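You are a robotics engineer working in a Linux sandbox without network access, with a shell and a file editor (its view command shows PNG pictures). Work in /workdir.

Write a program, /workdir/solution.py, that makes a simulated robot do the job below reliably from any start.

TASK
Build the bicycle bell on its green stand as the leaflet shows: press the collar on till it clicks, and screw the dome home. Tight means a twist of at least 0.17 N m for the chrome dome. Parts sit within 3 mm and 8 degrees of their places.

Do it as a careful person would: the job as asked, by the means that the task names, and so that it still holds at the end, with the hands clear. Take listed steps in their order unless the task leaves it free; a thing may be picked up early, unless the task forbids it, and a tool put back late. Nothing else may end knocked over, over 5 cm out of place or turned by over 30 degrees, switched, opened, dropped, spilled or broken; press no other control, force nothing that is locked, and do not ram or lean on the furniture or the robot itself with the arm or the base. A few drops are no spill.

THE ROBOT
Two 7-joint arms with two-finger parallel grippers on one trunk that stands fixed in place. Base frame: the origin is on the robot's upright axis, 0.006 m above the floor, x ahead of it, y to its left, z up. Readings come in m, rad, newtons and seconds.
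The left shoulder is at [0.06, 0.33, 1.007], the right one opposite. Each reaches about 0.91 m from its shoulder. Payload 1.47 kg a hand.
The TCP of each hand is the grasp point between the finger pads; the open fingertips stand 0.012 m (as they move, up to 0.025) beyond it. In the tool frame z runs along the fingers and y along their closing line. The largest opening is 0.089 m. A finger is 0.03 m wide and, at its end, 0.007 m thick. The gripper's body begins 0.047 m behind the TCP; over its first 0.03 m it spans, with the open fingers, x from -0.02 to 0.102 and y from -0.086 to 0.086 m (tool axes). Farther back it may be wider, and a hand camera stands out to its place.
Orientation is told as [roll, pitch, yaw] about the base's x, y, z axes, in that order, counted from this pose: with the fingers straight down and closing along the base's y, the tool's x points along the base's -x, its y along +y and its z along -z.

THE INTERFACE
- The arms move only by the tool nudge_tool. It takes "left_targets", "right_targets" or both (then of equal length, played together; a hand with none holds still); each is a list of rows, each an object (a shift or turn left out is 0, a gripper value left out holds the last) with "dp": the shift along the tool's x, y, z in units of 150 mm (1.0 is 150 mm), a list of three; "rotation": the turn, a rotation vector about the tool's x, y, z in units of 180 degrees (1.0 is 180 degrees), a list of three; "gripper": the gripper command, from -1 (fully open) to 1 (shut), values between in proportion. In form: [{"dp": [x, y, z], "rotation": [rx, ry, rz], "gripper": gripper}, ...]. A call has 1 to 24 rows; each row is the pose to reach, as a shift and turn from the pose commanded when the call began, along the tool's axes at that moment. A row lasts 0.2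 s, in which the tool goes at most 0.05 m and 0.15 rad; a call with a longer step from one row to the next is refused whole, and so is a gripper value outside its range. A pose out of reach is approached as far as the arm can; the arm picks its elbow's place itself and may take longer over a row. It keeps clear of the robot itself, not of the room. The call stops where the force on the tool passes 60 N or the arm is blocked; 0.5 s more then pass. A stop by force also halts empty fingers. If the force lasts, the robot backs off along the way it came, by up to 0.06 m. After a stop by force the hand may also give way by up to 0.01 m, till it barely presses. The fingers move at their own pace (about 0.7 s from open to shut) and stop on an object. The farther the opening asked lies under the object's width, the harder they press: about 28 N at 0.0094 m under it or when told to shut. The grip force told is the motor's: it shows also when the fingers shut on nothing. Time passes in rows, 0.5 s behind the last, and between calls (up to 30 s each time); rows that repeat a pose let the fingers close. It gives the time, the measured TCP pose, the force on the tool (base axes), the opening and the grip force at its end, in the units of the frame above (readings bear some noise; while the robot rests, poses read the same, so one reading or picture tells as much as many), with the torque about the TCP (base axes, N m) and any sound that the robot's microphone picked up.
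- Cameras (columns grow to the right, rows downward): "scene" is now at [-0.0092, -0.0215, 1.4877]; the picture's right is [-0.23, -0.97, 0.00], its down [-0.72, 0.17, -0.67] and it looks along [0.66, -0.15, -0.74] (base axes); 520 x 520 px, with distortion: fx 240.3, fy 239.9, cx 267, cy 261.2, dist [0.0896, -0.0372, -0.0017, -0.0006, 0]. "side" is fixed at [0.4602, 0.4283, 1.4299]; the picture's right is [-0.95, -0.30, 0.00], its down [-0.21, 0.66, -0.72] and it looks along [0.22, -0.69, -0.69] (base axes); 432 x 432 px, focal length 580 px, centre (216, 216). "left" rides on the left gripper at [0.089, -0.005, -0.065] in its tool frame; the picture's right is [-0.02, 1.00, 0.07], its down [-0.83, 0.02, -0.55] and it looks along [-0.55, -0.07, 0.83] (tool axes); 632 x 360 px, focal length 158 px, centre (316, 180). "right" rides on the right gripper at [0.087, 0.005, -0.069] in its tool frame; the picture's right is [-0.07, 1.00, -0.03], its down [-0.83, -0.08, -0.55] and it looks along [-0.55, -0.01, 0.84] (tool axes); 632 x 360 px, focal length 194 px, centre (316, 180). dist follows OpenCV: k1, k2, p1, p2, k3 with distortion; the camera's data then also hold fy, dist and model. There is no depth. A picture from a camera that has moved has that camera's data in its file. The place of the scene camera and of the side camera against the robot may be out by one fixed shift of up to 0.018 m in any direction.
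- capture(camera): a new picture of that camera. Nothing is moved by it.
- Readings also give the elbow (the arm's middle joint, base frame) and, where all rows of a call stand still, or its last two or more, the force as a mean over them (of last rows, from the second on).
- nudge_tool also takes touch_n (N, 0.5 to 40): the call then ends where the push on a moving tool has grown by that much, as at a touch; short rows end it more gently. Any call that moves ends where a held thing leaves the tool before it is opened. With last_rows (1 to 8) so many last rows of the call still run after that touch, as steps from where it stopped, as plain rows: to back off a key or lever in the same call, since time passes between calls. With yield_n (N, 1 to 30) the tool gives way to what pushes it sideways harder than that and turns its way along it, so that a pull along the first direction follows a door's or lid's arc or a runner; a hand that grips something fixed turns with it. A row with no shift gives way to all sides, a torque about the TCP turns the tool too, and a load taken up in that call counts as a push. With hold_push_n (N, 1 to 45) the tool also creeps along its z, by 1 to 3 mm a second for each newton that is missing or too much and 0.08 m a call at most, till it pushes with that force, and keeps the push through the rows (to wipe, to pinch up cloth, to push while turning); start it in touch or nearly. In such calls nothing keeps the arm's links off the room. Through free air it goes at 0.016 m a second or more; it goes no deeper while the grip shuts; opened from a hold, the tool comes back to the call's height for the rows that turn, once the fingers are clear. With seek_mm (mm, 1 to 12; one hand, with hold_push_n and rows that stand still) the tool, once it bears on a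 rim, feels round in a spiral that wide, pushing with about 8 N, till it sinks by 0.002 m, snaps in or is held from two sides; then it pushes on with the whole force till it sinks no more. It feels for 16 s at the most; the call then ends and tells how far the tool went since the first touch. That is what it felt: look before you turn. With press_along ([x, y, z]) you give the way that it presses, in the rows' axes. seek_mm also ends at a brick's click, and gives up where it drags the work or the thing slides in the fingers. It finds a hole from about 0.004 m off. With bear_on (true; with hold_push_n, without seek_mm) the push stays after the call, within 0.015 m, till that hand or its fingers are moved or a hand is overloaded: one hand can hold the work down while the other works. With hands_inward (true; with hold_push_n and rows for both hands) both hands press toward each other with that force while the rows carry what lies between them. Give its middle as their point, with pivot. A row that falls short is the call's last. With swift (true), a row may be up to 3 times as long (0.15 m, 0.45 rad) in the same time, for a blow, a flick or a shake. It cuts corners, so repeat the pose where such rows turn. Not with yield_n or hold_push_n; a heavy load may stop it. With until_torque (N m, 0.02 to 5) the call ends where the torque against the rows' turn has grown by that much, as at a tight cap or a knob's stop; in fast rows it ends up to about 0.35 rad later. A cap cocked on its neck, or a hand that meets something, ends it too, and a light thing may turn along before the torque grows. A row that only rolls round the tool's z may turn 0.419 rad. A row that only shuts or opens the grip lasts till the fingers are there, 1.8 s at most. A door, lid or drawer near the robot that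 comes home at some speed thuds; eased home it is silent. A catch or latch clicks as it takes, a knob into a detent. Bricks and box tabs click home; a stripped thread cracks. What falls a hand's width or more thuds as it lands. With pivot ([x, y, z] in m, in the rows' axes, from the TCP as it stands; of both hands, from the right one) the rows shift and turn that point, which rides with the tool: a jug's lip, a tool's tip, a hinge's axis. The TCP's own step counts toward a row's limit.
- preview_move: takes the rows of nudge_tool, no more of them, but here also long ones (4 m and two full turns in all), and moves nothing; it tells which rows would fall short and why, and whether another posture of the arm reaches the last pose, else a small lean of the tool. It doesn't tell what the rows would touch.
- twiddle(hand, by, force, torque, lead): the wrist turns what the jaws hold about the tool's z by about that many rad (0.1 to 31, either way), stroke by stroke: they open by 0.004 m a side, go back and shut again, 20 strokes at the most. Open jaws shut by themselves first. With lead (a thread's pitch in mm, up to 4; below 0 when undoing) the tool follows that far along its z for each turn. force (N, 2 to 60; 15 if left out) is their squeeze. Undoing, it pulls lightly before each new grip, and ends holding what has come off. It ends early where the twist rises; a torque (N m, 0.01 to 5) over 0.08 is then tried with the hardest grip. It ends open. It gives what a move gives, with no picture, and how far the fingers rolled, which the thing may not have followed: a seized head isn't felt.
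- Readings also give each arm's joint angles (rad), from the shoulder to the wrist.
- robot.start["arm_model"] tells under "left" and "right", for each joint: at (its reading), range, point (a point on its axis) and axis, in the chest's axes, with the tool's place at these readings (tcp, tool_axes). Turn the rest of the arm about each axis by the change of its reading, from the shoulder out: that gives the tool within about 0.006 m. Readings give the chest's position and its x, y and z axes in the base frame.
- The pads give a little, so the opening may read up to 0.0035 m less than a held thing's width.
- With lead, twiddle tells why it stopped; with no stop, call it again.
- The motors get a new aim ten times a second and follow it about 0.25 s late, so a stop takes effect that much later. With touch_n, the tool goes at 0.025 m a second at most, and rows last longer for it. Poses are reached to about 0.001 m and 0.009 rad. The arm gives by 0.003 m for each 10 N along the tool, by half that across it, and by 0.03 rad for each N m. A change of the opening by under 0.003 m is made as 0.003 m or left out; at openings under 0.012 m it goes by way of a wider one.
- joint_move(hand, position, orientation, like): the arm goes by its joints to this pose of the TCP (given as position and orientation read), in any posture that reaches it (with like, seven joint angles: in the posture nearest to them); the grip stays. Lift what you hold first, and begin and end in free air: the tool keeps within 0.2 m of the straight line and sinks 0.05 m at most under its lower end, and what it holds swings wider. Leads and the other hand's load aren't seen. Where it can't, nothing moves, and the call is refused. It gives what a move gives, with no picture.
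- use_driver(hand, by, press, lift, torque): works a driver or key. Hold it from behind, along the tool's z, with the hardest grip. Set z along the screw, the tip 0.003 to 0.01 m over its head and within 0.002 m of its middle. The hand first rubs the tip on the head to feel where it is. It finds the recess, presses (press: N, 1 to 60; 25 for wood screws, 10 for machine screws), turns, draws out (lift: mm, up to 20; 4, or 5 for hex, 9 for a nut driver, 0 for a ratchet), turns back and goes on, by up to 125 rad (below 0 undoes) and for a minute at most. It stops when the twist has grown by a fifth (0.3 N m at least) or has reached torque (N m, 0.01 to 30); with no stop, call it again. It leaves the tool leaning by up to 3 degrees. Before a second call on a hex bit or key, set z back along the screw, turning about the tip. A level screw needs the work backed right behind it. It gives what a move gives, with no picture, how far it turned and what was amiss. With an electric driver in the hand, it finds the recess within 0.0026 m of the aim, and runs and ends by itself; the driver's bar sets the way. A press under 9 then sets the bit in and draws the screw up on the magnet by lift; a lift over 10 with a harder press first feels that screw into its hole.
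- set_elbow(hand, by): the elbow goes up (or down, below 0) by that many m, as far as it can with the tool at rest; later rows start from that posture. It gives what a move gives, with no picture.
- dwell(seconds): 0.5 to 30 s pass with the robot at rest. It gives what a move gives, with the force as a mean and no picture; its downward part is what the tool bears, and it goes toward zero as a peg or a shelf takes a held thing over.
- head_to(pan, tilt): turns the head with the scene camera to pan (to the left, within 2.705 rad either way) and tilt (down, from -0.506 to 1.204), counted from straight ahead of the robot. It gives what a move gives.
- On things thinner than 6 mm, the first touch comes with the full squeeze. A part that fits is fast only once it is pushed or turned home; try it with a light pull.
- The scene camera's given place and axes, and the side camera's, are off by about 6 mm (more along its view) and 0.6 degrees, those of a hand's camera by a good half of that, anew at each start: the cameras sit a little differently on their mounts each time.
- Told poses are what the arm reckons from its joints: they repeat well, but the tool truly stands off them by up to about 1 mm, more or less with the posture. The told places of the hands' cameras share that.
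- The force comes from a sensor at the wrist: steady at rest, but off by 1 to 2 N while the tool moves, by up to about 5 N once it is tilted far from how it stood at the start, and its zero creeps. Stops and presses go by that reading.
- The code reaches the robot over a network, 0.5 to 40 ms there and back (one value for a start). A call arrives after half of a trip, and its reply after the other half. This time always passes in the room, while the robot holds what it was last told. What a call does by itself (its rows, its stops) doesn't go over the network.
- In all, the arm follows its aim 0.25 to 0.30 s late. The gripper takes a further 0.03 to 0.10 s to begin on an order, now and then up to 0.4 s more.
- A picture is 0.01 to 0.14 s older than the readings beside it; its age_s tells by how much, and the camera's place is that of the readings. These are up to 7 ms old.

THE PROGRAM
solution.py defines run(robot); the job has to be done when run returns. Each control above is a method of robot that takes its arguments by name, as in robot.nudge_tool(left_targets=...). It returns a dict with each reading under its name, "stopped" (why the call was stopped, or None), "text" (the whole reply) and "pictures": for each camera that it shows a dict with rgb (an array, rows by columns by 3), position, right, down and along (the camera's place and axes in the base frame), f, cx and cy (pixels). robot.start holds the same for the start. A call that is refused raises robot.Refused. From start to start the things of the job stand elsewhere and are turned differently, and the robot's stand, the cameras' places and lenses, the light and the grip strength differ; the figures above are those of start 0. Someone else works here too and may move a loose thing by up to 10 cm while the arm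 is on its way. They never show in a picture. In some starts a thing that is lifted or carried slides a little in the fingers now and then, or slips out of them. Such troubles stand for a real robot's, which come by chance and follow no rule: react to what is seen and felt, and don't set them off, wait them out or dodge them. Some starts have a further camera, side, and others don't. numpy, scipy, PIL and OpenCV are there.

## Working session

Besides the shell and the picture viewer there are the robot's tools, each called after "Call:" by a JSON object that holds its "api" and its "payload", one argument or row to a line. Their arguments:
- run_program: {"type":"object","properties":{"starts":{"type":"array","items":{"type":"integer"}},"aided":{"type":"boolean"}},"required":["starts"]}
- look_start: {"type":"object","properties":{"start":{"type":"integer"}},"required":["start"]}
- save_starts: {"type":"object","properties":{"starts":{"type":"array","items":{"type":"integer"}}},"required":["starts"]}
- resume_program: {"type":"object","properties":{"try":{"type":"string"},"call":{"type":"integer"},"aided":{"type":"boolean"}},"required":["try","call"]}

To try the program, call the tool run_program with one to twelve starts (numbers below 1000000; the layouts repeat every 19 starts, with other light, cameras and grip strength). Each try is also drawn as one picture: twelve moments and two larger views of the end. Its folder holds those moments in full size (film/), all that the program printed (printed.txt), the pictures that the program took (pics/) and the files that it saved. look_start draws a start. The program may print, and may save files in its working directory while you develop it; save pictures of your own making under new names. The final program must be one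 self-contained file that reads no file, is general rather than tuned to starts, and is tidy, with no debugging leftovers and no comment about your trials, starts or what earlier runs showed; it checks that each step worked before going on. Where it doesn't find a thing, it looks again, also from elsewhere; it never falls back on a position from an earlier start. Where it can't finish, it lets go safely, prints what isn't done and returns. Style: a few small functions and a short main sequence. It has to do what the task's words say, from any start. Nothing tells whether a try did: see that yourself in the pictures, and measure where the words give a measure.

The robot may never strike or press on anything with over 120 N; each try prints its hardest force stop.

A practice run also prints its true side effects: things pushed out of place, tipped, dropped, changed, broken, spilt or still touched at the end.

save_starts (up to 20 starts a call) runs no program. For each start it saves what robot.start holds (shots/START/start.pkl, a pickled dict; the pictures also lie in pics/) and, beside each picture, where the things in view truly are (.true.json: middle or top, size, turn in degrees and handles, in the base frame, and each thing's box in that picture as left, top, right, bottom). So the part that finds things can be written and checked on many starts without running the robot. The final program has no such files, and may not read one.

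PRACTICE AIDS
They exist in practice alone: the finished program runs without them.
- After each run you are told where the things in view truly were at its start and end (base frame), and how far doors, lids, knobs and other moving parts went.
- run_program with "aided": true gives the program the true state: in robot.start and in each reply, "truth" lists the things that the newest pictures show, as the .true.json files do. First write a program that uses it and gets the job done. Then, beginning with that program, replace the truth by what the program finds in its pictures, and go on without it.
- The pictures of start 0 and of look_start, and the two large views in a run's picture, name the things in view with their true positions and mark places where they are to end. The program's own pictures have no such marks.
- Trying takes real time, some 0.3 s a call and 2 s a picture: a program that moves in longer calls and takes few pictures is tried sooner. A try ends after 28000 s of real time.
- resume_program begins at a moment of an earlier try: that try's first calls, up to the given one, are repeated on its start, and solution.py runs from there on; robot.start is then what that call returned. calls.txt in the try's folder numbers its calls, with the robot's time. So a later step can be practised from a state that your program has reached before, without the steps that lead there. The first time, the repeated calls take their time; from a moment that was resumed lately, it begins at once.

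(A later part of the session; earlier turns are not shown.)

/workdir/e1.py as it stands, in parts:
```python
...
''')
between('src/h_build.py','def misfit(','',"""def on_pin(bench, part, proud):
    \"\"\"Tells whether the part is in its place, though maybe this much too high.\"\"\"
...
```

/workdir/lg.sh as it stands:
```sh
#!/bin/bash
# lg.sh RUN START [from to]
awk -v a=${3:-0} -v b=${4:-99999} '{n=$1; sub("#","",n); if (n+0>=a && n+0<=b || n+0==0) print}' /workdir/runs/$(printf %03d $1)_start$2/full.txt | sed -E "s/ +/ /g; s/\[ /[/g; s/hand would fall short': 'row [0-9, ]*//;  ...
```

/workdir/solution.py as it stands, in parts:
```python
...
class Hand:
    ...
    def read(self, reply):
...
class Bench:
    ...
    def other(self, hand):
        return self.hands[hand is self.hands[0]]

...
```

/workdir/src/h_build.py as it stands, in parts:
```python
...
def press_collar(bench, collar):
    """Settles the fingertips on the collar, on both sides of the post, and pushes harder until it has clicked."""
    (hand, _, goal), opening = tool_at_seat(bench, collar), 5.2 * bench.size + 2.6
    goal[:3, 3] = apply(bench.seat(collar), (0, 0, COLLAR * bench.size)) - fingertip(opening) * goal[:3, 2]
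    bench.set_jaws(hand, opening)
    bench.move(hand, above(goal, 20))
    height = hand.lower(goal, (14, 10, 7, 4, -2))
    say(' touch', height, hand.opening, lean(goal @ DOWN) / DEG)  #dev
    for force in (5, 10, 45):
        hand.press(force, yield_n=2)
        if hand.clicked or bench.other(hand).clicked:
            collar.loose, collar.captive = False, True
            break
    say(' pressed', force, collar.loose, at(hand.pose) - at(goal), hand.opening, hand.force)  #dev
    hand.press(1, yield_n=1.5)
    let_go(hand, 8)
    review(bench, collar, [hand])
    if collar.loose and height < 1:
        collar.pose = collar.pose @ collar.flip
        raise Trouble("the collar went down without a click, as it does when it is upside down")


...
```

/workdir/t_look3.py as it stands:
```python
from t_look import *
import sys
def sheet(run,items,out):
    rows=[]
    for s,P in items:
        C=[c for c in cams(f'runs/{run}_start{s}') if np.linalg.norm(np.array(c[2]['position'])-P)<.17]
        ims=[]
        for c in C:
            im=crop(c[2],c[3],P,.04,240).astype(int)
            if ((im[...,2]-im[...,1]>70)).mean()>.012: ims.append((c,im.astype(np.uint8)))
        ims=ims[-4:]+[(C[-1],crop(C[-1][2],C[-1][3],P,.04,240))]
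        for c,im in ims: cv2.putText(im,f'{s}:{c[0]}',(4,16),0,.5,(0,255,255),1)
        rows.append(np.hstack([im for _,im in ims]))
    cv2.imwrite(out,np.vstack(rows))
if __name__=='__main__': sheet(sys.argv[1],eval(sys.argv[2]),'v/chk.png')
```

```bash
cd /workdir && W=200 ./lg.sh 82 173 315 365; echo ....; W=200 ./lg.sh 82 173 505 660; sed -n 333,345p runs/082_start173/calls.txt; echo; grep -l "passed its limit" runs/*/full.txt; grep -B3 -A2 "passed its limit" runs/0[3-7]*/full.txt | cut -c1-200 | head -60
```

```text
Trouble: the lever slipped out of the fingers
#316 hover 0.7 True [-0.02 -0.14 -0. ]
#322 closed 11.2 10.94 [0.1 -0.5 -0.1]
#323 lifted 11.2 [0. -0.2 0.2]
#324 lifted 11.2 [-0.4 -0.3 -0.1]
#329 stand 0.94 1 [-0.22 -0.7 ] -0.1
#329 in hand [0.74 0.21 0.56 0.56 0.54 0.25] [-0.18 -0.13 -0.07]
#329 held [0.7 0.5 87.1] lean 0 | true d [0.1 1. 0.2] tilt 1
 #337 nudge_tool row 6: touch {} 
#338 lowered [0.74 0.2 -0.09] [-0.4 -0.4 1. ]
 #339 nudge_tool row 1: the force on the tool passed its limit at 60 N (the reading {} 
#351 stand 0.98 3 [0.9 0.01] 0.38
#351 review spinner [0.64 0.59 0.53 0.26 0.16 0.13 0.1 0.08 0.08] [0.08 -0.15 0.17] -0.42 [0. 1.2 57.8] lean 1 | true d [0.3 1.3 -0.5] tilt 0
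#351 lever 2.34 0.53 True
#360 confirm ring 0.59 [78.3 -41.8 7.5] lean 0 | true d [0.2 0.7 -0.5] tilt 0
#361 plan ring right FIT w 12.22 26.22 tilt [0. 0.] ends 1 at [-16. -0. 71.] yaw 0 grip [0. 0. 25.] room 1.67
#365 hover 0.55 True [0.27 -0.11 0. ]
Trouble: the dome does not go down its pin
The bell is built.
....
Trouble: the lever slipped out of the fingers
#509 seek seek_nearby 0.3
#509 stand 0.95 3 [-7.87 -2.38] -1.69
#509 review collar [0.5 0.45 0.3 0.26 0.19] [-0.23 -0.22 0.73] -0.49 [3.6 -6.6 71.6] lean 0 | true d [-0.4 0.9 -1.2] tilt 0
#509 lever 2.12 0.53 True
#509 spinner 1.94 0.4 True
#509 ring -0.0 0.46 True
#509 ring -0.0 0.36 True
#518 confirm dome 0.64 [156. 72.2 0. ] lean 0 | true d [0.6 1. -0.4] tilt 0
#519 plan dome right interim w 53.79 67.79 tilt [-0. -0.] ends 0 at [132. 23. -0.] yaw 91 grip [-0. 0. 23.] room 1.5
#523 hover 0.62 True [-0.03 0.46 -0. ]
#529 closed 53.3 53.79 [0.5 -0.6 -0.3]
#530 lifted 53.3 [0. 0.5 0. ]
#531 lifted 53.3 [-0.2 0.2 -0.1]
#537 set down 0.32 [0.5 -0.6 2. ]
#549 confirm dome 0.55 [137.2 14.8 -0. ] lean 0 | true d [0.7 1.1 -0.4] tilt 0
#550 plan dome right FIT w 53.79 67.79 tilt [0. 0.] ends 0 at [0. -0. 64.] yaw 98 grip [0. -0. 23.] room 1.5
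#554 hover 0.47 True [-0.01 0.37 -0. ]
#560 closed 53.6 53.79 [0.5 -0.1 0. ]
#561 lifted 53.6 [0.3 0.3 -0.7]
#562 lifted 53.6 [0.5 0.2 -0.7]
#567 stand 0.97 1 [-0.86 -0.06] 0.13
#567 in hand [0.68 0.17 0.51 0.51 0.47 0.13] [-0.3 -0. -0.25]
#567 held [3.5 -7. 87.4] lean 0 | true d [-0.1 0.6 -0.8] tilt 0
 #572 nudge_tool row 8: touch {} 
 #574 nudge_tool row 5: touch {} 
 #575 nudge_tool row 5: touch {} 
#575 touched [0.04 0.35 5.75] [0.8 0.9 0.8]
#576 blocked [0.14 0.25 5.75] [-0.1 1.7 3.8]
 #577 nudge_tool {'the right tool went since the first touch': [-0.0008, 0.0022, -0.0002]} 
#577 lowered [-0.76 2.35 5.35] [1.2 3.5 4.9]
Trouble: the dome does not go down its pin
#586 stand 0.94 2 [-3.16 -2.92] -1.25
 #589 nudge_tool row 6: touch {} 
 #591 nudge_tool row 4: touch {} 
 #592 nudge_tool row 5: touch {} 
#592 set down 2.98 [0.6 -0.3 0.4]
#608 confirm dome 0.58 [137.5 14.5 -0. ] lean 0 | true d [0. 1.3 -0.4] tilt 0
#609 plan dome right FIT w 53.79 67.79 tilt [0. 0.] ends 0 at [-0. -0. 64.] yaw 98 grip [0. -0. 23.] room 1.48
#613 hover 0.49 True [0.12 0.19 0. ]
#619 closed 53.6 53.79 [0.5 -0.4 0. ]
#620 lifted 53.6 [-0.1 0.1 -0.4]
#621 lifted 53.6 [-0.1 0.1 -0.1]
#626 stand 0.98 1 [-0.73 0.02] 0.15
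#626 in hand [0.7 0.15 0.54 0.53 0.5 0.17] [-0.43 0.01 -0.31]
#626 held [7.7 -9.4 88. ] lean 0 | true d [-0.1 0.5 -0.4] tilt 0
 #632 nudge_tool row 5: touch {} 
 #633 nudge_tool row 6: touch {} 
#633 touched [0.43 -0.07 2.49] [0.9 -0.8 0.6]
#634 lowered [0.53 -0.07 2.49] [-0.2 -1.5 2.8]
#647 stand 0.94 3 [0.79 -0.51] -0.13
#647 review dome [0.71 0.66 0.6 0.29 0.23 0.18 0.14] [-0.25 0.24 2.1 ] -0.55 [7.5 -9.3 66.2] lean 0 | true d [-0.2 1.3 -0.6] tilt 0
#647 lever 0.91 0.46 True
#654 closed 52.8 53.79 [0.9 -0.4 0.2]
#655 stroke [-0.05 -0.5 0.02] [-2.7 -0.9 3.5] 50.0 -89.81 [628.5 -208.32]
#659 closed 52.8 53.79 [1. -0.6 0.4]
#660 stroke [-0.89 -0.62 -0.18] [0. -1.3 1.6] 30.0 -89.87 [628.14 -208.4 ]
The bell is built.
333 658.9 s nudge_tool
334 660.8 s nudge_tool
335 663.2 s nudge_tool
336 665.1 s nudge_tool
337 667.0 s nudge_tool
338 668.3 s nudge_tool
339 669.5 s nudge_tool
340 671.6 s nudge_tool
341 673.6 s nudge_tool
342 675.5 s nudge_tool
343 676.5 s dwell
344 676.5 s capture
345 681.4 s nudge_tool

runs/035_start56/full.txt
runs/036_start48/full.txt
runs/082_start173/full.txt
runs/035_start56/full.txt-#75 confirm ring 0.58 [ 10.6 -15.3  61.4] lean 0 | true d [ 0.3 -0.3  0.2] tilt 150
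runs/035_start56/full.txt-#76 plan cog right interim w 17.03 31.03 tilt [35. 30.] ends 6 at [143.  -1.   0.] yaw 105 grip [-20.   0.  29.] room 0.9
runs/035_start56/full.txt-#80  hover 0.41 True [0.27 1.09 0.  ]
runs/035_start56/full.txt:   #86 nudge_tool stopped in row 2 (right hand): the force on the tool passed its limit at 60 N (the reading {} 
runs/035_start56/full.txt-#86  closed 4.5 17.03 [ 0.9 -2.8  5.6]
runs/035_start56/full.txt-Trouble: the jaws closed to 4 mm on a part of 17 mm
--
runs/036_start48/full.txt-#384 confirm cog 0.52 [-102.   -21.3   -0. ] lean 0 | true d [-0.2  0.3 -0.7] tilt 0
runs/036_start48/full.txt-#385 plan cog right FIT w 18.96 27.96 tilt [0. 0.] ends 0 at [14. -0. 67.] yaw 27 grip [-5. -0. 31.] room 3.97
runs/036_start48/full.txt-#389  hover 0.48 True [ 0.62 -0.44  0.  ]
runs/036_start48/full.txt:   #395 nudge_tool stopped in row 1 (right hand): the force on the tool passed its limit at 60 N (the reading {} 
runs/036_start48/full.txt-#395  closed 0.0 18.96 [0.4 0.5 0. ]
runs/036_start48/full.txt-Trouble: the jaws closed to 0 mm on a part of 19 mm
```

```bash
cd /workdir && python3 - <<'E'
def sub(f,a,b):
    s=open(f).read(); assert s.count(a)==1,(f,a); open(f,'w').write(s.replace(a,b))
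sub('src/h_build.py','''        if hand.clicked or bench.other(hand).clicked:
''','''        # Only the collar clicks, and an easy one may do so as soon as it is set on or touched.
        if hand.clicked or bench.other(hand).clicked:
''')
E
./fin.sh && cp solution.py old/final_v32.py && rm -rf old/v32 && cp -r src old/v32; grep -n "say(\|DEV\|truth\|open(" solution.py; diff old/final_v31.py solution.py
```

```text
unused {'__init__', 'run', '_'}
undefined {'trouble'}
1943 lines
463c463
<         self.arm_error = np.zeros(3)
---
>         self.arm_error, self.clicked = np.zeros(3), False
484a485
>         self.clicked |= "snap" in str(reply.get("heard"))
883,885c884
<     for point in green_patches(views):
<         facing = np.arctan2(point[1], point[0]) - np.pi / 2
<         poses = [shift(*point + z * UP) @ turn(z=facing + skew * DEG) for z in (-8, 12) for skew in (-10, 0, 10)]
---
>     def best_fit(poses, *known):
887,889c886,894
<         agreement, *best = max(fits, key=lambda found: found[0])
<         if agreement > 0.45:
<             return best
---
>         return max(*fits, *known, key=lambda found: found[0])
> 
>     for point in green_patches(views):
>         facing = turn(z=np.arctan2(point[1], point[0]) - np.pi / 2)
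>         best = best_fit(shift(*point + z * UP) @ facing @ turn(z=skew * DEG) for z in (-8, 12) for skew in (-10, 0, 10))
>         if best[0] > 0.33:
>             best = best_fit([shift(*offset) @ best[1] for offset in box((0,), (-15, 0, 15), (-12, 12))], best)
>         if best[0] > 0.45:
>             return best[1:]
1102a1108,1134
> def fit_stand(bench, views, pose, *reaches):
>     """How well the stand is seen near this pose, and its pose there. What sits on it hides it in part."""
>     screens = [(shape, pose @ inv(bench.pose) @ place if norm((at(place) - at(bench.pose))[:2]) < 30 else place)
>                for shape, place in bench.things()[3:]]
>     screens += [(hand.load.shape, hand.pose @ hand.grip) for hand in bench.hands if hand.load]
>     spread = np.array([1, 1, 0.001, 0.0001, 0.0001, 1]) * max(reaches, default=1)
>     pose = fit_pose(views, bench.stand, pose, spread, (*reaches, 4, 3, 2, 2), screens)
>     agreement = np.mean([view.agreement(bench.stand, pose, screens) for view in views]) / bench.clarity
>     return agreement * (0.7 if norm(at(pose) - at(bench.pose)) > 40 else 1), pose
> 
> 
> def seek_nearby(bench, views, pose):
>     offsets = box(range(-10, 11, 5), range(-10, 11, 5), (0,))
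>     return [fit_stand(bench, views, shift(*offset) @ pose, 6, 5) for offset in offsets]
> 
> 
> def seek_afar(bench, views, pose):
>     """Fits of the stand at various turns, each from the place where its foot covers the most green."""
>     offsets = box(range(-120, 121, 4), range(-120, 121, 4), (0,))
>     foot = bench.size * box(range(-45, 46, 5), range(-35, 36, 5), (FOOT,))
>     greens = [blur(norm((view.tints - view.hand.backdrops[3]) / (0.7, 0.1, 0.11), axis=2) < 1, 1) for view in views]
>     for turned in [pose @ turn(z=skew * DEG) for skew in range(-40, 41, 10)]:
>         points = offsets[:, None] + apply(turned, foot)
>         cover = np.min([sample(green, view.pixels(points)).mean(1) for green, view in zip(greens, views)], axis=0)
>         yield fit_stand(bench, views, shift(*offsets[np.argmax(cover)]) @ turned, 10, 8, 8, 6, 5)
> 
> 
1105,1117c1137,1140
<     screens = bench.things()[3:] + [(hand.load.shape, hand.pose @ hand.grip) for hand in bench.hands if hand.load]
< 
<     def rated(pose, *reaches):
<         spread = np.array([1, 1, 0.001, 0.0001, 0.0001, 1]) * max(reaches, default=1)
<         pose = fit_pose(views, bench.stand, pose, spread, (*reaches, 4, 3, 2, 2), screens)
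<         agreement = np.mean([view.agreement(bench.stand, pose, screens) for view in views]) / bench.clarity
<         return agreement * (0.7 if norm(at(pose) - at(bench.pose)) > 40 else 1), pose
< 
<     found = [rated(bench.pose)]
<     if found[0][0] < 0.58 and len(views) > 1:
<         found += [rated(shift(*(point - at(bench.pose))[:2]) @ bench.pose @ turn(z=skew * DEG), 10, 8, 8, 6, 5)
<                   for point in [at(bench.pose), *green_patches(views)[:2]] for skew in range(-45, 46, 15)]
<     agreement, pose = max(found, key=lambda one: one[0])
---
>     agreement, pose = fit_stand(bench, views, bench.pose)
>     for seek in (seek_nearby, seek_afar, seek_nearby):
>         if agreement < 0.75 and len(views) > 1:
>             agreement, pose = max([(agreement, pose), *seek(bench, views, pose)], key=lambda found: found[0])
1675c1698
<     """Settles the fingertips on the collar, on both sides of the post, and clicks it home with one firm push."""
---
>     """Settles the fingertips on the collar, on both sides of the post, and pushes harder until it has clicked."""
1683c1706,1707
<         if "snap" in hand.reply.get("heard", ""):
---
>         # Only the collar clicks, and an easy one may do so as soon as it is set on or touched.
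>         if hand.clicked or bench.other(hand).clicked:
```

Call:
{"api": "run_program", "payload": {
  "starts": [174,175,176,177,178,179,180,181,182,183]
}}

```text
start 174: the program ran to its end; ended at 1637 s after 775 calls; force stops 0; side effects: none; picture: runs/083_start174/film.png
truly, at the start (base frame, m): thumb lever middle [0.7, 0.335, 0.759], turned -153.0 degrees; lever spring middle [0.693, 0.216, 0.759], turned -78.0 degrees; cog middle [0.619, 0.201, 0.759], turned -157.0 degrees; spinner middle [0.56, 0.151, 0.747], turned 111.0 degrees; striker ring middle [0.649, 0.032, 0.759], turned -93.0 degrees; striker ring middle [0.659, -0.017, 0.759], turned -60.0 degrees; collar middle [0.723, 0.047, 0.759], turned -78.0 degrees; chrome dome middle [0.625, -0.098, 0.757], turned -120.0 degrees; lock washer middle [0.518, 0.467, 0.758], turned -78.0 degrees; black lock nut middle [0.538, 0.416, 0.757], turned -78.0 degrees; hub cone middle [0.596, 0.428, 0.758], turned -78.0 degrees; snap ring middle [0.572, 0.497, 0.758], turned -78.0 degrees; hub sprocket middle [0.537, 0.58, 0.757], turned -78.0 degrees; driver middle [0.663, 0.451, 0.759], turned -78.0 degrees; ball cage middle [0.649, 0.53, 0.759], turned -78.0 degrees; ball ring middle [0.629, 0.611, 0.755], turned -78.0 degrees
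truly, at the end (base frame, m): thumb lever middle [0.654, 0.129, 0.822], turned -81.0 degrees; lever spring middle [0.659, 0.122, 0.817], turned -157.0 degrees; cog middle [0.68, 0.11, 0.816], turned -168.0 degrees; spinner middle [0.677, 0.124, 0.822], turned -80.0 degrees; striker ring middle [0.674, 0.14, 0.827], turned -155.0 degrees; striker ring middle [0.68, 0.107, 0.827], turned -93.0 degrees; collar middle [0.677, 0.124, 0.83], turned -92.0 degrees; chrome dome middle [0.677, 0.124, 0.83], turned 115.0 degrees; black lock nut middle [0.538, 0.416, 0.757], turned -78.0 degrees; snap ring middle [0.572, 0.497, 0.758], turned -78.0 degrees; hub sprocket middle [0.537, 0.58, 0.757], turned -78.0 degrees; driver middle [0.663, 0.451, 0.759], turned -78.0 degrees; ball cage middle [0.649, 0.53, 0.759], turned -78.0 degrees; ball ring middle [0.629, 0.611, 0.755], turned -78.0 degrees; axle stand middle [0.58, 0.701, 0.809], turned -78.0 degrees; hub gear board middle [0.553, 0.692, 0.749], turned -78.0 degrees
The bell is built.

start 175: the program ran to its end; ended at 1435 s after 677 calls; force stops 0; side effects: none; picture: runs/083_start175/film.png
truly, at the start (base frame, m): thumb lever middle [0.7, 0.312, 0.759], turned 133.0 degrees; lever spring middle [0.73, 0.189, 0.759], turned 99.0 degrees; cog middle [0.651, 0.171, 0.759], turned 166.0 degrees; spinner middle [0.636, 0.074, 0.759], turned 175.0 degrees; striker ring middle [0.687, -0.009, 0.759], turned 112.0 degrees; striker ring middle [0.699, -0.061, 0.759], turned -68.0 degrees; collar middle [0.766, 0.009, 0.758], turned -77.0 degrees; chrome dome middle [0.69, -0.134, 0.76], turned 172.0 degrees; black lock nut middle [0.571, 0.385, 0.754], turned -77.0 degrees; lock washer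 middle [0.55, 0.434, 0.755], turned -77.0 degrees; hub cone middle [0.627, 0.398, 0.756], turned -77.0 degrees; bell base middle [0.712, 0.091, 0.796], turned -77.0 degrees; snap ring middle [0.602, 0.465, 0.755], turned -77.0 degrees
truly, at the end (base frame, m): thumb lever middle [0.688, 0.096, 0.826], turned -78.0 degrees; lever spring middle [0.694, 0.089, 0.821], turned 84.0 degrees; cog middle [0.717, 0.077, 0.82], turned 163.0 degrees; spinner middle [0.714, 0.091, 0.825], turned 101.0 degrees; striker ring middle [0.71, 0.109, 0.832], turned 110.0 degrees; striker ring middle [0.717, 0.073, 0.832], turned 51.0 degrees; collar middle [0.714, 0.091, 0.834], turned -50.0 degrees; chrome dome middle [0.714, 0.091, 0.834], turned -74.0 degrees; black lock nut middle [0.571, 0.385, 0.754], turned -77.0 degrees; lock washer middle [0.55, 0.434, 0.755], turned -77.0 degrees; hub cone middle [0.627, 0.398, 0.756], turned -77.0 degrees; snap ring middle [0.602, 0.465, 0.755], turned -77.0 degrees; hub sprocket middle [0.566, 0.546, 0.755], turned -77.0 degrees; driver middle [0.692, 0.422, 0.757], turned -77.0 degrees; ball cage middle [0.677, 0.499, 0.749], turned -77.0 degrees; ball ring middle [0.656, 0.578, 0.752], turned -77.0 degrees
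The bell is built.

start 176: the program ran to its end; ended at 1355 s after 661 calls; force stops 0; side effects: none; picture: runs/083_start176/film.png
truly, at the start (base frame, m): thumb lever middle [0.702, 0.069, 0.767], turned -14.0 degrees; lever spring middle [0.705, -0.089, 0.772], turned 179.0 degrees; cog middle [0.63, -0.074, 0.772], turned 148.0 degrees; spinner middle [0.737, 0.021, 0.773], turned 38.0 degrees; striker ring middle [0.591, -0.244, 0.772], turned -89.0 degrees; striker ring middle [0.58, -0.295, 0.772], turned 84.0 degrees; collar middle [0.666, -0.26, 0.772], turned -101.0 degrees; chrome dome middle [0.618, -0.388, 0.773], turned -42.0 degrees; black lock nut middle [0.635, 0.142, 0.771], turned -101.0 degrees; bell base middle [0.652, -0.168, 0.808], turned -101.0 degrees; bicycle bell board middle [0.648, -0.167, 0.762], turned -101.0 degrees; hub cone middle [0.695, 0.13, 0.772], turned -101.0 degrees; snap ring middle [0.7, 0.207, 0.771], turned -101.0 degrees
truly, at the end (base frame, m): thumb lever middle [0.634, -0.154, 0.837], turned -102.0 degrees; lever spring middle [0.636, -0.163, 0.832], turned -180.0 degrees; cog middle [0.652, -0.182, 0.831], turned 139.0 degrees; spinner middle [0.654, -0.168, 0.836], turned 80.0 degrees; striker ring middle [0.652, -0.185, 0.842], turned -70.0 degrees; striker ring middle [0.657, -0.151, 0.842], turned 85.0 degrees; collar middle [0.654, -0.169, 0.844], turned -116.0 degrees; chrome dome middle [0.654, -0.169, 0.845], turned 143.0 degrees; black lock nut middle [0.635, 0.142, 0.771], turned -101.0 degrees; hub cone middle [0.695, 0.13, 0.772], turned -101.0 degrees; snap ring middle [0.7, 0.207, 0.771], turned -101.0 degrees; hub sprocket middle [0.701, 0.301, 0.771],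 turned -101.0 degrees; driver middle [0.769, 0.125, 0.773], turned -101.0 degrees; ball cage middle [0.788, 0.207, 0.772], turned -101.0 degrees; ball ring middle [0.802, 0.293, 0.768], turned -101.0 degrees; axle stand middle [0.791, 0.4, 0.826], turned -101.0 degrees
The bell is built.

start 177: the program ran to its end; ended at 1569 s after 747 calls; force stops 0; side effects: none; picture: runs/083_start177/film.png
truly, at the start (base frame, m): thumb lever middle [0.598, -0.025, 0.746], turned -27.0 degrees; cog middle [0.624, 0.099, 0.754], turned -112.0 degrees; spinner middle [0.75, 0.079, 0.754], turned -101.0 degrees; chrome dome middle [0.788, -0.123, 0.755], turned 60.0 degrees; black lock nut middle [0.537, 0.322, 0.754], turned -77.0 degrees; lock washer middle [0.515, 0.375, 0.755], turned -77.0 degrees
truly, at the end (base frame, m): thumb lever middle [0.657, 0.033, 0.813], turned -77.0 degrees; cog middle [0.683, 0.017, 0.808], turned -111.0 degrees; spinner middle [0.68, 0.029, 0.813], turned -75.0 degrees; chrome dome middle [0.68, 0.029, 0.821], turned 65.0 degrees; black lock nut middle [0.537, 0.322, 0.754], turned -77.0 degrees; lock washer middle [0.515, 0.375, 0.755], turned -77.0 degrees; hub cone middle [0.598, 0.336, 0.755], turned -77.0 degrees; snap ring middle [0.571, 0.408, 0.755], turned -77.0 degrees; hub sprocket middle [0.533, 0.495, 0.754], turned -77.0 degrees; driver middle [0.667, 0.362, 0.756], turned -77.0 degrees; ball cage middle [0.652, 0.444, 0.756], turned -77.0 degrees; ball ring middle [0.629, 0.529, 0.751], turned -77.0 degrees; axle stand middle [0.575, 0.623, 0.809], turned -77.0 degrees; hub gear board middle [0.546, 0.612, 0.746], turned -77.0 degrees
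The bell is built.

start 178: the program ran to its end; ended at 1298 s after 636 calls; force stops 0; side effects: none; picture: runs/083_start178/film.png
truly, at the start (base frame, m): thumb lever middle [0.784, -0.075, 0.764], turned -145.0 degrees; cog middle [0.683, -0.138, 0.764], turned -1.0 degrees; spinner middle [0.706, -0.099, 0.764], turned -132.0 degrees; striker ring middle [0.65, -0.294, 0.764], turned -114.0 degrees; striker ring middle [0.642, -0.341, 0.764], turned 91.0 degrees; collar middle [0.695, -0.297, 0.758], turned -35.0 degrees; chrome dome middle [0.717, -0.488, 0.753], turned -21.0 degrees; black lock nut middle [0.687, 0.087, 0.763], turned -100.0 degrees; lock washer middle [0.688, 0.141, 0.764], turned -100.0 degrees; hub cone middle [0.745, 0.076, 0.764], turned -100.0 degrees; bell base middle [0.705, -0.223, 0.796], turned -100.0 degrees; snap ring middle [0.749, 0.15, 0.764], turned -100.0 degrees; bicycle bell board middle [0.701, -0.222, 0.754], turned -100.0 degrees; driver middle [0.816, 0.073, 0.765], turned -100.0 degrees; hub sprocket middle [0.747, 0.239, 0.763], turned -100.0 degrees
truly, at the end (base frame, m): thumb lever middle [0.687, -0.212, 0.822], turned -101.0 degrees; cog middle [0.703, -0.237, 0.817], turned -5.0 degrees; spinner middle [0.705, -0.225, 0.822], turned -101.0 degrees; striker ring middle [0.708, -0.209, 0.827], turned -159.0 degrees; striker ring middle [0.702, -0.24, 0.827], turned 89.0 degrees; collar middle [0.705, -0.225, 0.829], turned -29.0 degrees; chrome dome middle [0.705, -0.225, 0.83], turned 124.0 degrees; hub cone middle [0.745, 0.076, 0.764], turned -100.0 degrees; snap ring middle [0.749, 0.15, 0.764], turned -100.0 degrees; hub sprocket middle [0.747, 0.239, 0.763], turned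 -100.0 degrees; driver middle [0.816, 0.073, 0.765], turned -100.0 degrees; ball cage middle [0.832, 0.151, 0.764], turned -100.0 degrees; ball ring middle [0.844, 0.233, 0.761], turned -100.0 degrees; axle stand middle [0.832, 0.335, 0.815], turned -100.0 degrees; hub gear board middle [0.803, 0.337, 0.755], turned -100.0 degrees
The bell is built.

start 179: the program ran to its end; ended at 1428 s after 698 calls; force stops 0; side effects: none; picture: runs/083_start179/film.png
truly, at the start (base frame, m): thumb lever middle [0.555, 0.147, 0.761], turned -133.0 degrees; lever spring middle [0.66, 0.217, 0.76], turned -75.0 degrees; cog middle [0.584, 0.197, 0.76], turned -98.0 degrees; spinner middle [0.635, 0.252, 0.76], turned 67.0 degrees; striker ring middle [0.624, 0.023, 0.76], turned -82.0 degrees; striker ring middle [0.637, -0.027, 0.76], turned 120.0 degrees; collar middle [0.7, 0.043, 0.76], turned -75.0 degrees; chrome dome middle [0.71, -0.134, 0.749], turned -88.0 degrees; black lock nut middle [0.495, 0.398, 0.757], turned -75.0 degrees; lock washer middle [0.471, 0.449, 0.758], turned -75.0 degrees; hub cone middle [0.553, 0.413, 0.759], turned -75.0 degrees; snap ring middle [0.525, 0.483, 0.758], turned -75.0 degrees; driver middle [0.62, 0.441, 0.76], turned -75.0 degrees; hub sprocket middle [0.485, 0.566, 0.758], turned -75.0 degrees; ball cage middle [0.602, 0.521, 0.758], turned -75.0 degrees; bell base middle [0.645, 0.121, 0.796], turned -75.0 degrees
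truly, at the end (base frame, m): thumb lever middle [0.622, 0.125, 0.825], turned -76.0 degrees; lever spring middle [0.629, 0.119, 0.821], turned -91.0 degrees; cog middle [0.651, 0.108, 0.82], turned -106.0 degrees; spinner middle [0.647, 0.121, 0.825], turned 106.0 degrees; striker ring middle [0.652, 0.104, 0.831], turned -75.0 degrees; striker ring middle [0.643, 0.139, 0.831], turned 108.0 degrees; collar middle [0.647, 0.121, 0.834], turned -77.0 degrees; chrome dome middle [0.647, 0.121, 0.834], turned -84.0 degrees; lock washer middle [0.471, 0.449, 0.758], turned -75.0 degrees; black lock nut middle [0.495, 0.398, 0.757], turned -75.0 degrees; hub cone middle [0.553, 0.413, 0.759], turned -75.0 degrees; snap ring middle [0.525, 0.483, 0.758], turned -75.0 degrees; hub sprocket middle [0.485, 0.566, 0.758], turned -75.0 degrees; driver middle [0.62, 0.441, 0.76], turned -75.0 degrees; ball cage middle [0.602, 0.521, 0.758], turned -75.0 degrees; ball ring middle [0.578, 0.602, 0.755], turned -75.0 degrees
The bell is built.

start 180: the program ran to its end; ended at 1773 s after 859 calls; force stops 0; side effects: none; picture: runs/083_start180/film.png
truly, at the start (base frame, m): thumb lever middle [0.701, 0.059, 0.771], turned -27.0 degrees; lever spring middle [0.643, 0.285, 0.765], turned -166.0 degrees; cog middle [0.581, 0.251, 0.771], turned 88.0 degrees; spinner middle [0.512, 0.331, 0.771], turned -119.0 degrees; striker ring middle [0.617, 0.087, 0.771], turned -92.0 degrees; striker ring middle [0.629, 0.039, 0.771], turned -64.0 degrees; collar middle [0.701, 0.094, 0.765], turned -164.0 degrees; chrome dome middle [0.685, -0.045, 0.768], turned -63.0 degrees; black lock nut middle [0.492, 0.469, 0.769], turned -76.0 degrees; lock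 washer middle [0.469, 0.519, 0.77], turned -76.0 degrees; hub cone middle [0.549, 0.483, 0.77], turned -76.0 degrees; snap ring middle [0.521, 0.551, 0.77], turned -76.0 degrees; driver middle [0.614, 0.51, 0.771], turned -76.0 degrees; bell base middle [0.639, 0.179, 0.805], turned -76.0 degrees; hub sprocket middle [0.483, 0.633, 0.769], turned -76.0 degrees; bicycle bell board middle [0.635, 0.178, 0.761], turned -76.0 degrees
truly, at the end (base frame, m): thumb lever middle [0.611, 0.187, 0.832], turned -75.0 degrees; lever spring middle [0.617, 0.181, 0.828], turned -95.0 degrees; cog middle [0.638, 0.171, 0.827], turned 42.0 degrees; spinner middle [0.635, 0.184, 0.832], turned -75.0 degrees; striker ring middle [0.63, 0.2, 0.838], turned -167.0 degrees; striker ring middle [0.639, 0.168, 0.838], turned -68.0 degrees; collar middle [0.634, 0.184, 0.84], turned 156.0 degrees; chrome dome middle [0.634, 0.184, 0.84], turned 40.0 degrees; snap ring middle [0.521, 0.551, 0.77], turned -76.0 degrees; hub sprocket middle [0.483, 0.633, 0.769], turned -76.0 degrees; driver middle [0.614, 0.51, 0.771], turned -76.0 degrees; ball cage middle [0.597, 0.587, 0.763], turned -76.0 degrees; ball ring middle [0.574, 0.668, 0.767], turned -76.0 degrees; axle stand middle [0.52, 0.756, 0.822], turned -76.0 degrees; hub gear board middle [0.494, 0.745, 0.761], turned -76.0 degrees; bell base middle [0.633, 0.184, 0.805], turned -75.0 degrees
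Trouble: the cog slipped out of the fingers
Trouble: the fingers did not get down to the cog
Trouble: the fingers did not get down to the cog
Trouble: the cog slipped out of the fingers
Trouble: the fingers did not get down to the cog
The bell is built.

start 181: the program ran to its end; ended at 1327 s after 653 calls; force stops 0; side effects: none; picture: runs/083_start181/film.png
truly, at the start (base frame, m): thumb lever middle [0.511, -0.299, 0.766], turned -88.0 degrees; lever spring middle [0.696, -0.096, 0.766], turned -93.0 degrees; cog middle [0.617, -0.076, 0.766], turned 33.0 degrees; spinner middle [0.527, -0.205, 0.766], turned -51.0 degrees; striker ring middle [0.567, -0.252, 0.766], turned -111.0 degrees; striker ring middle [0.554, -0.304, 0.766], turned -114.0 degrees; collar middle [0.645, -0.271, 0.765], turned -104.0 degrees; chrome dome middle [0.6, -0.401, 0.767], turned -31.0 degrees; black lock nut middle [0.635, 0.136, 0.763], turned -104.0 degrees; bell base middle [0.635, -0.175, 0.803], turned -104.0 degrees; lock washer middle [0.639, 0.193, 0.764], turned -104.0 degrees; hub cone middle [0.694, 0.121, 0.764], turned -104.0 degrees; bicycle bell board middle [0.631, -0.174, 0.755], turned -104.0 degrees; snap ring middle [0.703, 0.198, 0.764], turned -104.0 degrees; driver middle [0.767, 0.113, 0.765], turned -104.0 degrees
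truly, at the end (base frame, m): thumb lever middle [0.617, -0.159, 0.833], turned -105.0 degrees; lever spring middle [0.619, -0.168, 0.828], turned -82.0 degrees; cog middle [0.634, -0.189, 0.827], turned 13.0 degrees; spinner middle [0.637, -0.175, 0.833], turned -104.0 degrees; chrome dome middle [0.637, -0.175, 0.841], turned 117.0 degrees; lock washer middle [0.639, 0.193, 0.764], turned -104.0 degrees; black lock nut middle [0.635, 0.136, 0.763], turned -104.0 degrees; hub cone middle [0.694, 0.121, 0.764], turned -104.0 degrees; snap ring middle [0.703, 0.198, 0.764], turned -104.0 degrees; hub sprocket middle [0.708, 0.291, 0.763], turned -104.0 degrees; driver middle [0.767, 0.113, 0.765], turned -104.0 degrees; ball cage middle [0.79, 0.193, 0.765], turned -104.0 degrees; ball ring middle [0.809, 0.278, 0.761], turned -104.0 degrees; axle stand middle [0.804, 0.385, 0.818], turned -104.0 degrees; hub gear board middle [0.774, 0.389, 0.755], turned -104.0 degrees; bell base middle [0.636, -0.175, 0.803], turned -104.0 degrees
The bell is built.

start 182: the program ran to its end; ended at 1651 s after 769 calls; force stops 0; side effects: none; picture: runs/083_start182/film.png
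truly, at the start (base frame, m): thumb lever middle [0.647, 0.007, 0.766], turned 45.0 degrees; lever spring middle [0.746, -0.077, 0.765], turned -98.0 degrees; cog middle [0.669, -0.066, 0.765], turned 43.0 degrees; spinner middle [0.663, 0.094, 0.75], turned -155.0 degrees; striker ring middle [0.639, -0.238, 0.765], turned 102.0 degrees; striker ring middle [0.631, -0.289, 0.765], turned 98.0 degrees; collar middle [0.715, -0.249, 0.765], turned -98.0 degrees; chrome dome middle [0.712, -0.429, 0.754], turned -19.0 degrees; black lock nut middle [0.666, 0.159, 0.763], turned -98.0 degrees; lock washer middle [0.665, 0.214, 0.764], turned -98.0 degrees; hub cone middle [0.725, 0.15, 0.764], turned -98.0 degrees; bell base middle [0.696, -0.158, 0.801], turned -98.0 degrees; snap ring middle [0.727, 0.225, 0.764], turned -98.0 degrees; bicycle bell board middle [0.692, -0.157, 0.755], turned -98.0 degrees; driver middle [0.797, 0.149, 0.765], turned -98.0 degrees
truly, at the end (base frame, m): thumb lever middle [0.676, -0.146, 0.829], turned -98.0 degrees; lever spring middle [0.68, -0.155, 0.825], turned -85.0 degrees; cog middle [0.696, -0.172, 0.824], turned 41.0 degrees; spinner middle [0.698, -0.159, 0.829], turned -98.0 degrees; striker ring middle [0.7, -0.142, 0.835], turned 102.0 degrees; striker ring middle [0.695, -0.176, 0.835], turned -6.0 degrees; collar middle [0.698, -0.159, 0.837], turned -113.0 degrees; chrome dome middle [0.698, -0.159, 0.838], turned -135.0 degrees; black lock nut middle [0.666, 0.159, 0.763], turned -98.0 degrees; hub cone middle [0.725, 0.15, 0.764], turned -98.0 degrees; snap ring middle [0.727, 0.225, 0.764], turned -98.0 degrees; hub sprocket middle [0.722, 0.316, 0.763], turned -98.0 degrees; driver middle [0.797, 0.149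, 0.765], turned -98.0 degrees; ball cage middle [0.812, 0.229, 0.757], turned -98.0 degrees; ball ring middle [0.821, 0.313, 0.76], turned -98.0 degrees; axle stand middle [0.805, 0.416, 0.816], turned -98.0 degrees
Trouble: the spring cannot be taken where it lies
The bell is built.

start 183: the program ran to its end; ended at 1540 s after 740 calls; force stops 0; side effects: none; picture: runs/083_start183/film.png
truly, at the start (base frame, m): thumb lever middle [0.511, 0.084, 0.748], turned -107.0 degrees; lever spring middle [0.663, -0.002, 0.754], turned -177.0 degrees; cog middle [0.61, -0.006, 0.76], turned -20.0 degrees; spinner middle [0.552, -0.23, 0.748], turned 84.0 degrees; striker ring middle [0.625, -0.169, 0.76], turned 101.0 degrees; striker ring middle [0.631, -0.216, 0.76], turned -81.0 degrees; collar middle [0.682, -0.16, 0.754], turned 152.0 degrees; chrome dome middle [0.618, -0.323, 0.755], turned -138.0 degrees; black lock nut middle [0.543, 0.213, 0.759], turned -84.0 degrees; lock washer middle [0.527, 0.268, 0.76], turned -84.0 degrees; hub cone middle [0.604, 0.22, 0.761], turned -84.0 degrees; snap ring middle [0.586, 0.295, 0.76], turned -84.0 degrees; driver middle [0.676, 0.238, 0.762], turned -84.0 degrees; hub sprocket middle [0.558, 0.385, 0.76], turned -84.0 degrees; ball cage middle [0.67, 0.321, 0.76], turned -84.0 degrees; bell base middle [0.657, -0.083, 0.793], turned -83.0 degrees
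truly, at the end (base frame, m): thumb lever middle [0.63, -0.069, 0.82], turned -90.0 degrees; lever spring middle [0.634, -0.076, 0.815], turned 176.0 degrees; cog middle [0.652, -0.09, 0.814], turned -26.0 degrees; spinner middle [0.652, -0.077, 0.819], turned 91.0 degrees; striker ring middle [0.652, -0.061, 0.825], turned 95.0 degrees; striker ring middle [0.653, -0.094, 0.825], turned -118.0 degrees; collar middle [0.652, -0.077, 0.827], turned -112.0 degrees; chrome dome middle [0.652, -0.077, 0.827], turned -74.0 degrees; lock washer middle [0.527, 0.268, 0.76], turned -84.0 degrees; black lock nut middle [0.543, 0.213, 0.759], turned -84.0 degrees; hub cone middle [0.604, 0.22, 0.761], turned -84.0 degrees; snap ring middle [0.586, 0.295, 0.76], turned -84.0 degrees; hub sprocket middle [0.558, 0.385, 0.76], turned -84.0 degrees; driver middle [0.676, 0.238, 0.762], turned -84.0 degrees; ball cage middle [0.67, 0.321, 0.76], turned -84.0 degrees; ball ring middle [0.657, 0.408, 0.757], turned -84.0 degrees
Trouble: the dome slipped out of the fingers
The bell is built.
```

```bash
cd /workdir; python3 t_look3.py 083 "((177,(.68,.029,.815)),(178,(.705,-.225,.824)),(181,(.637,-.175,.835)))"
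```

```text
(no output)
```

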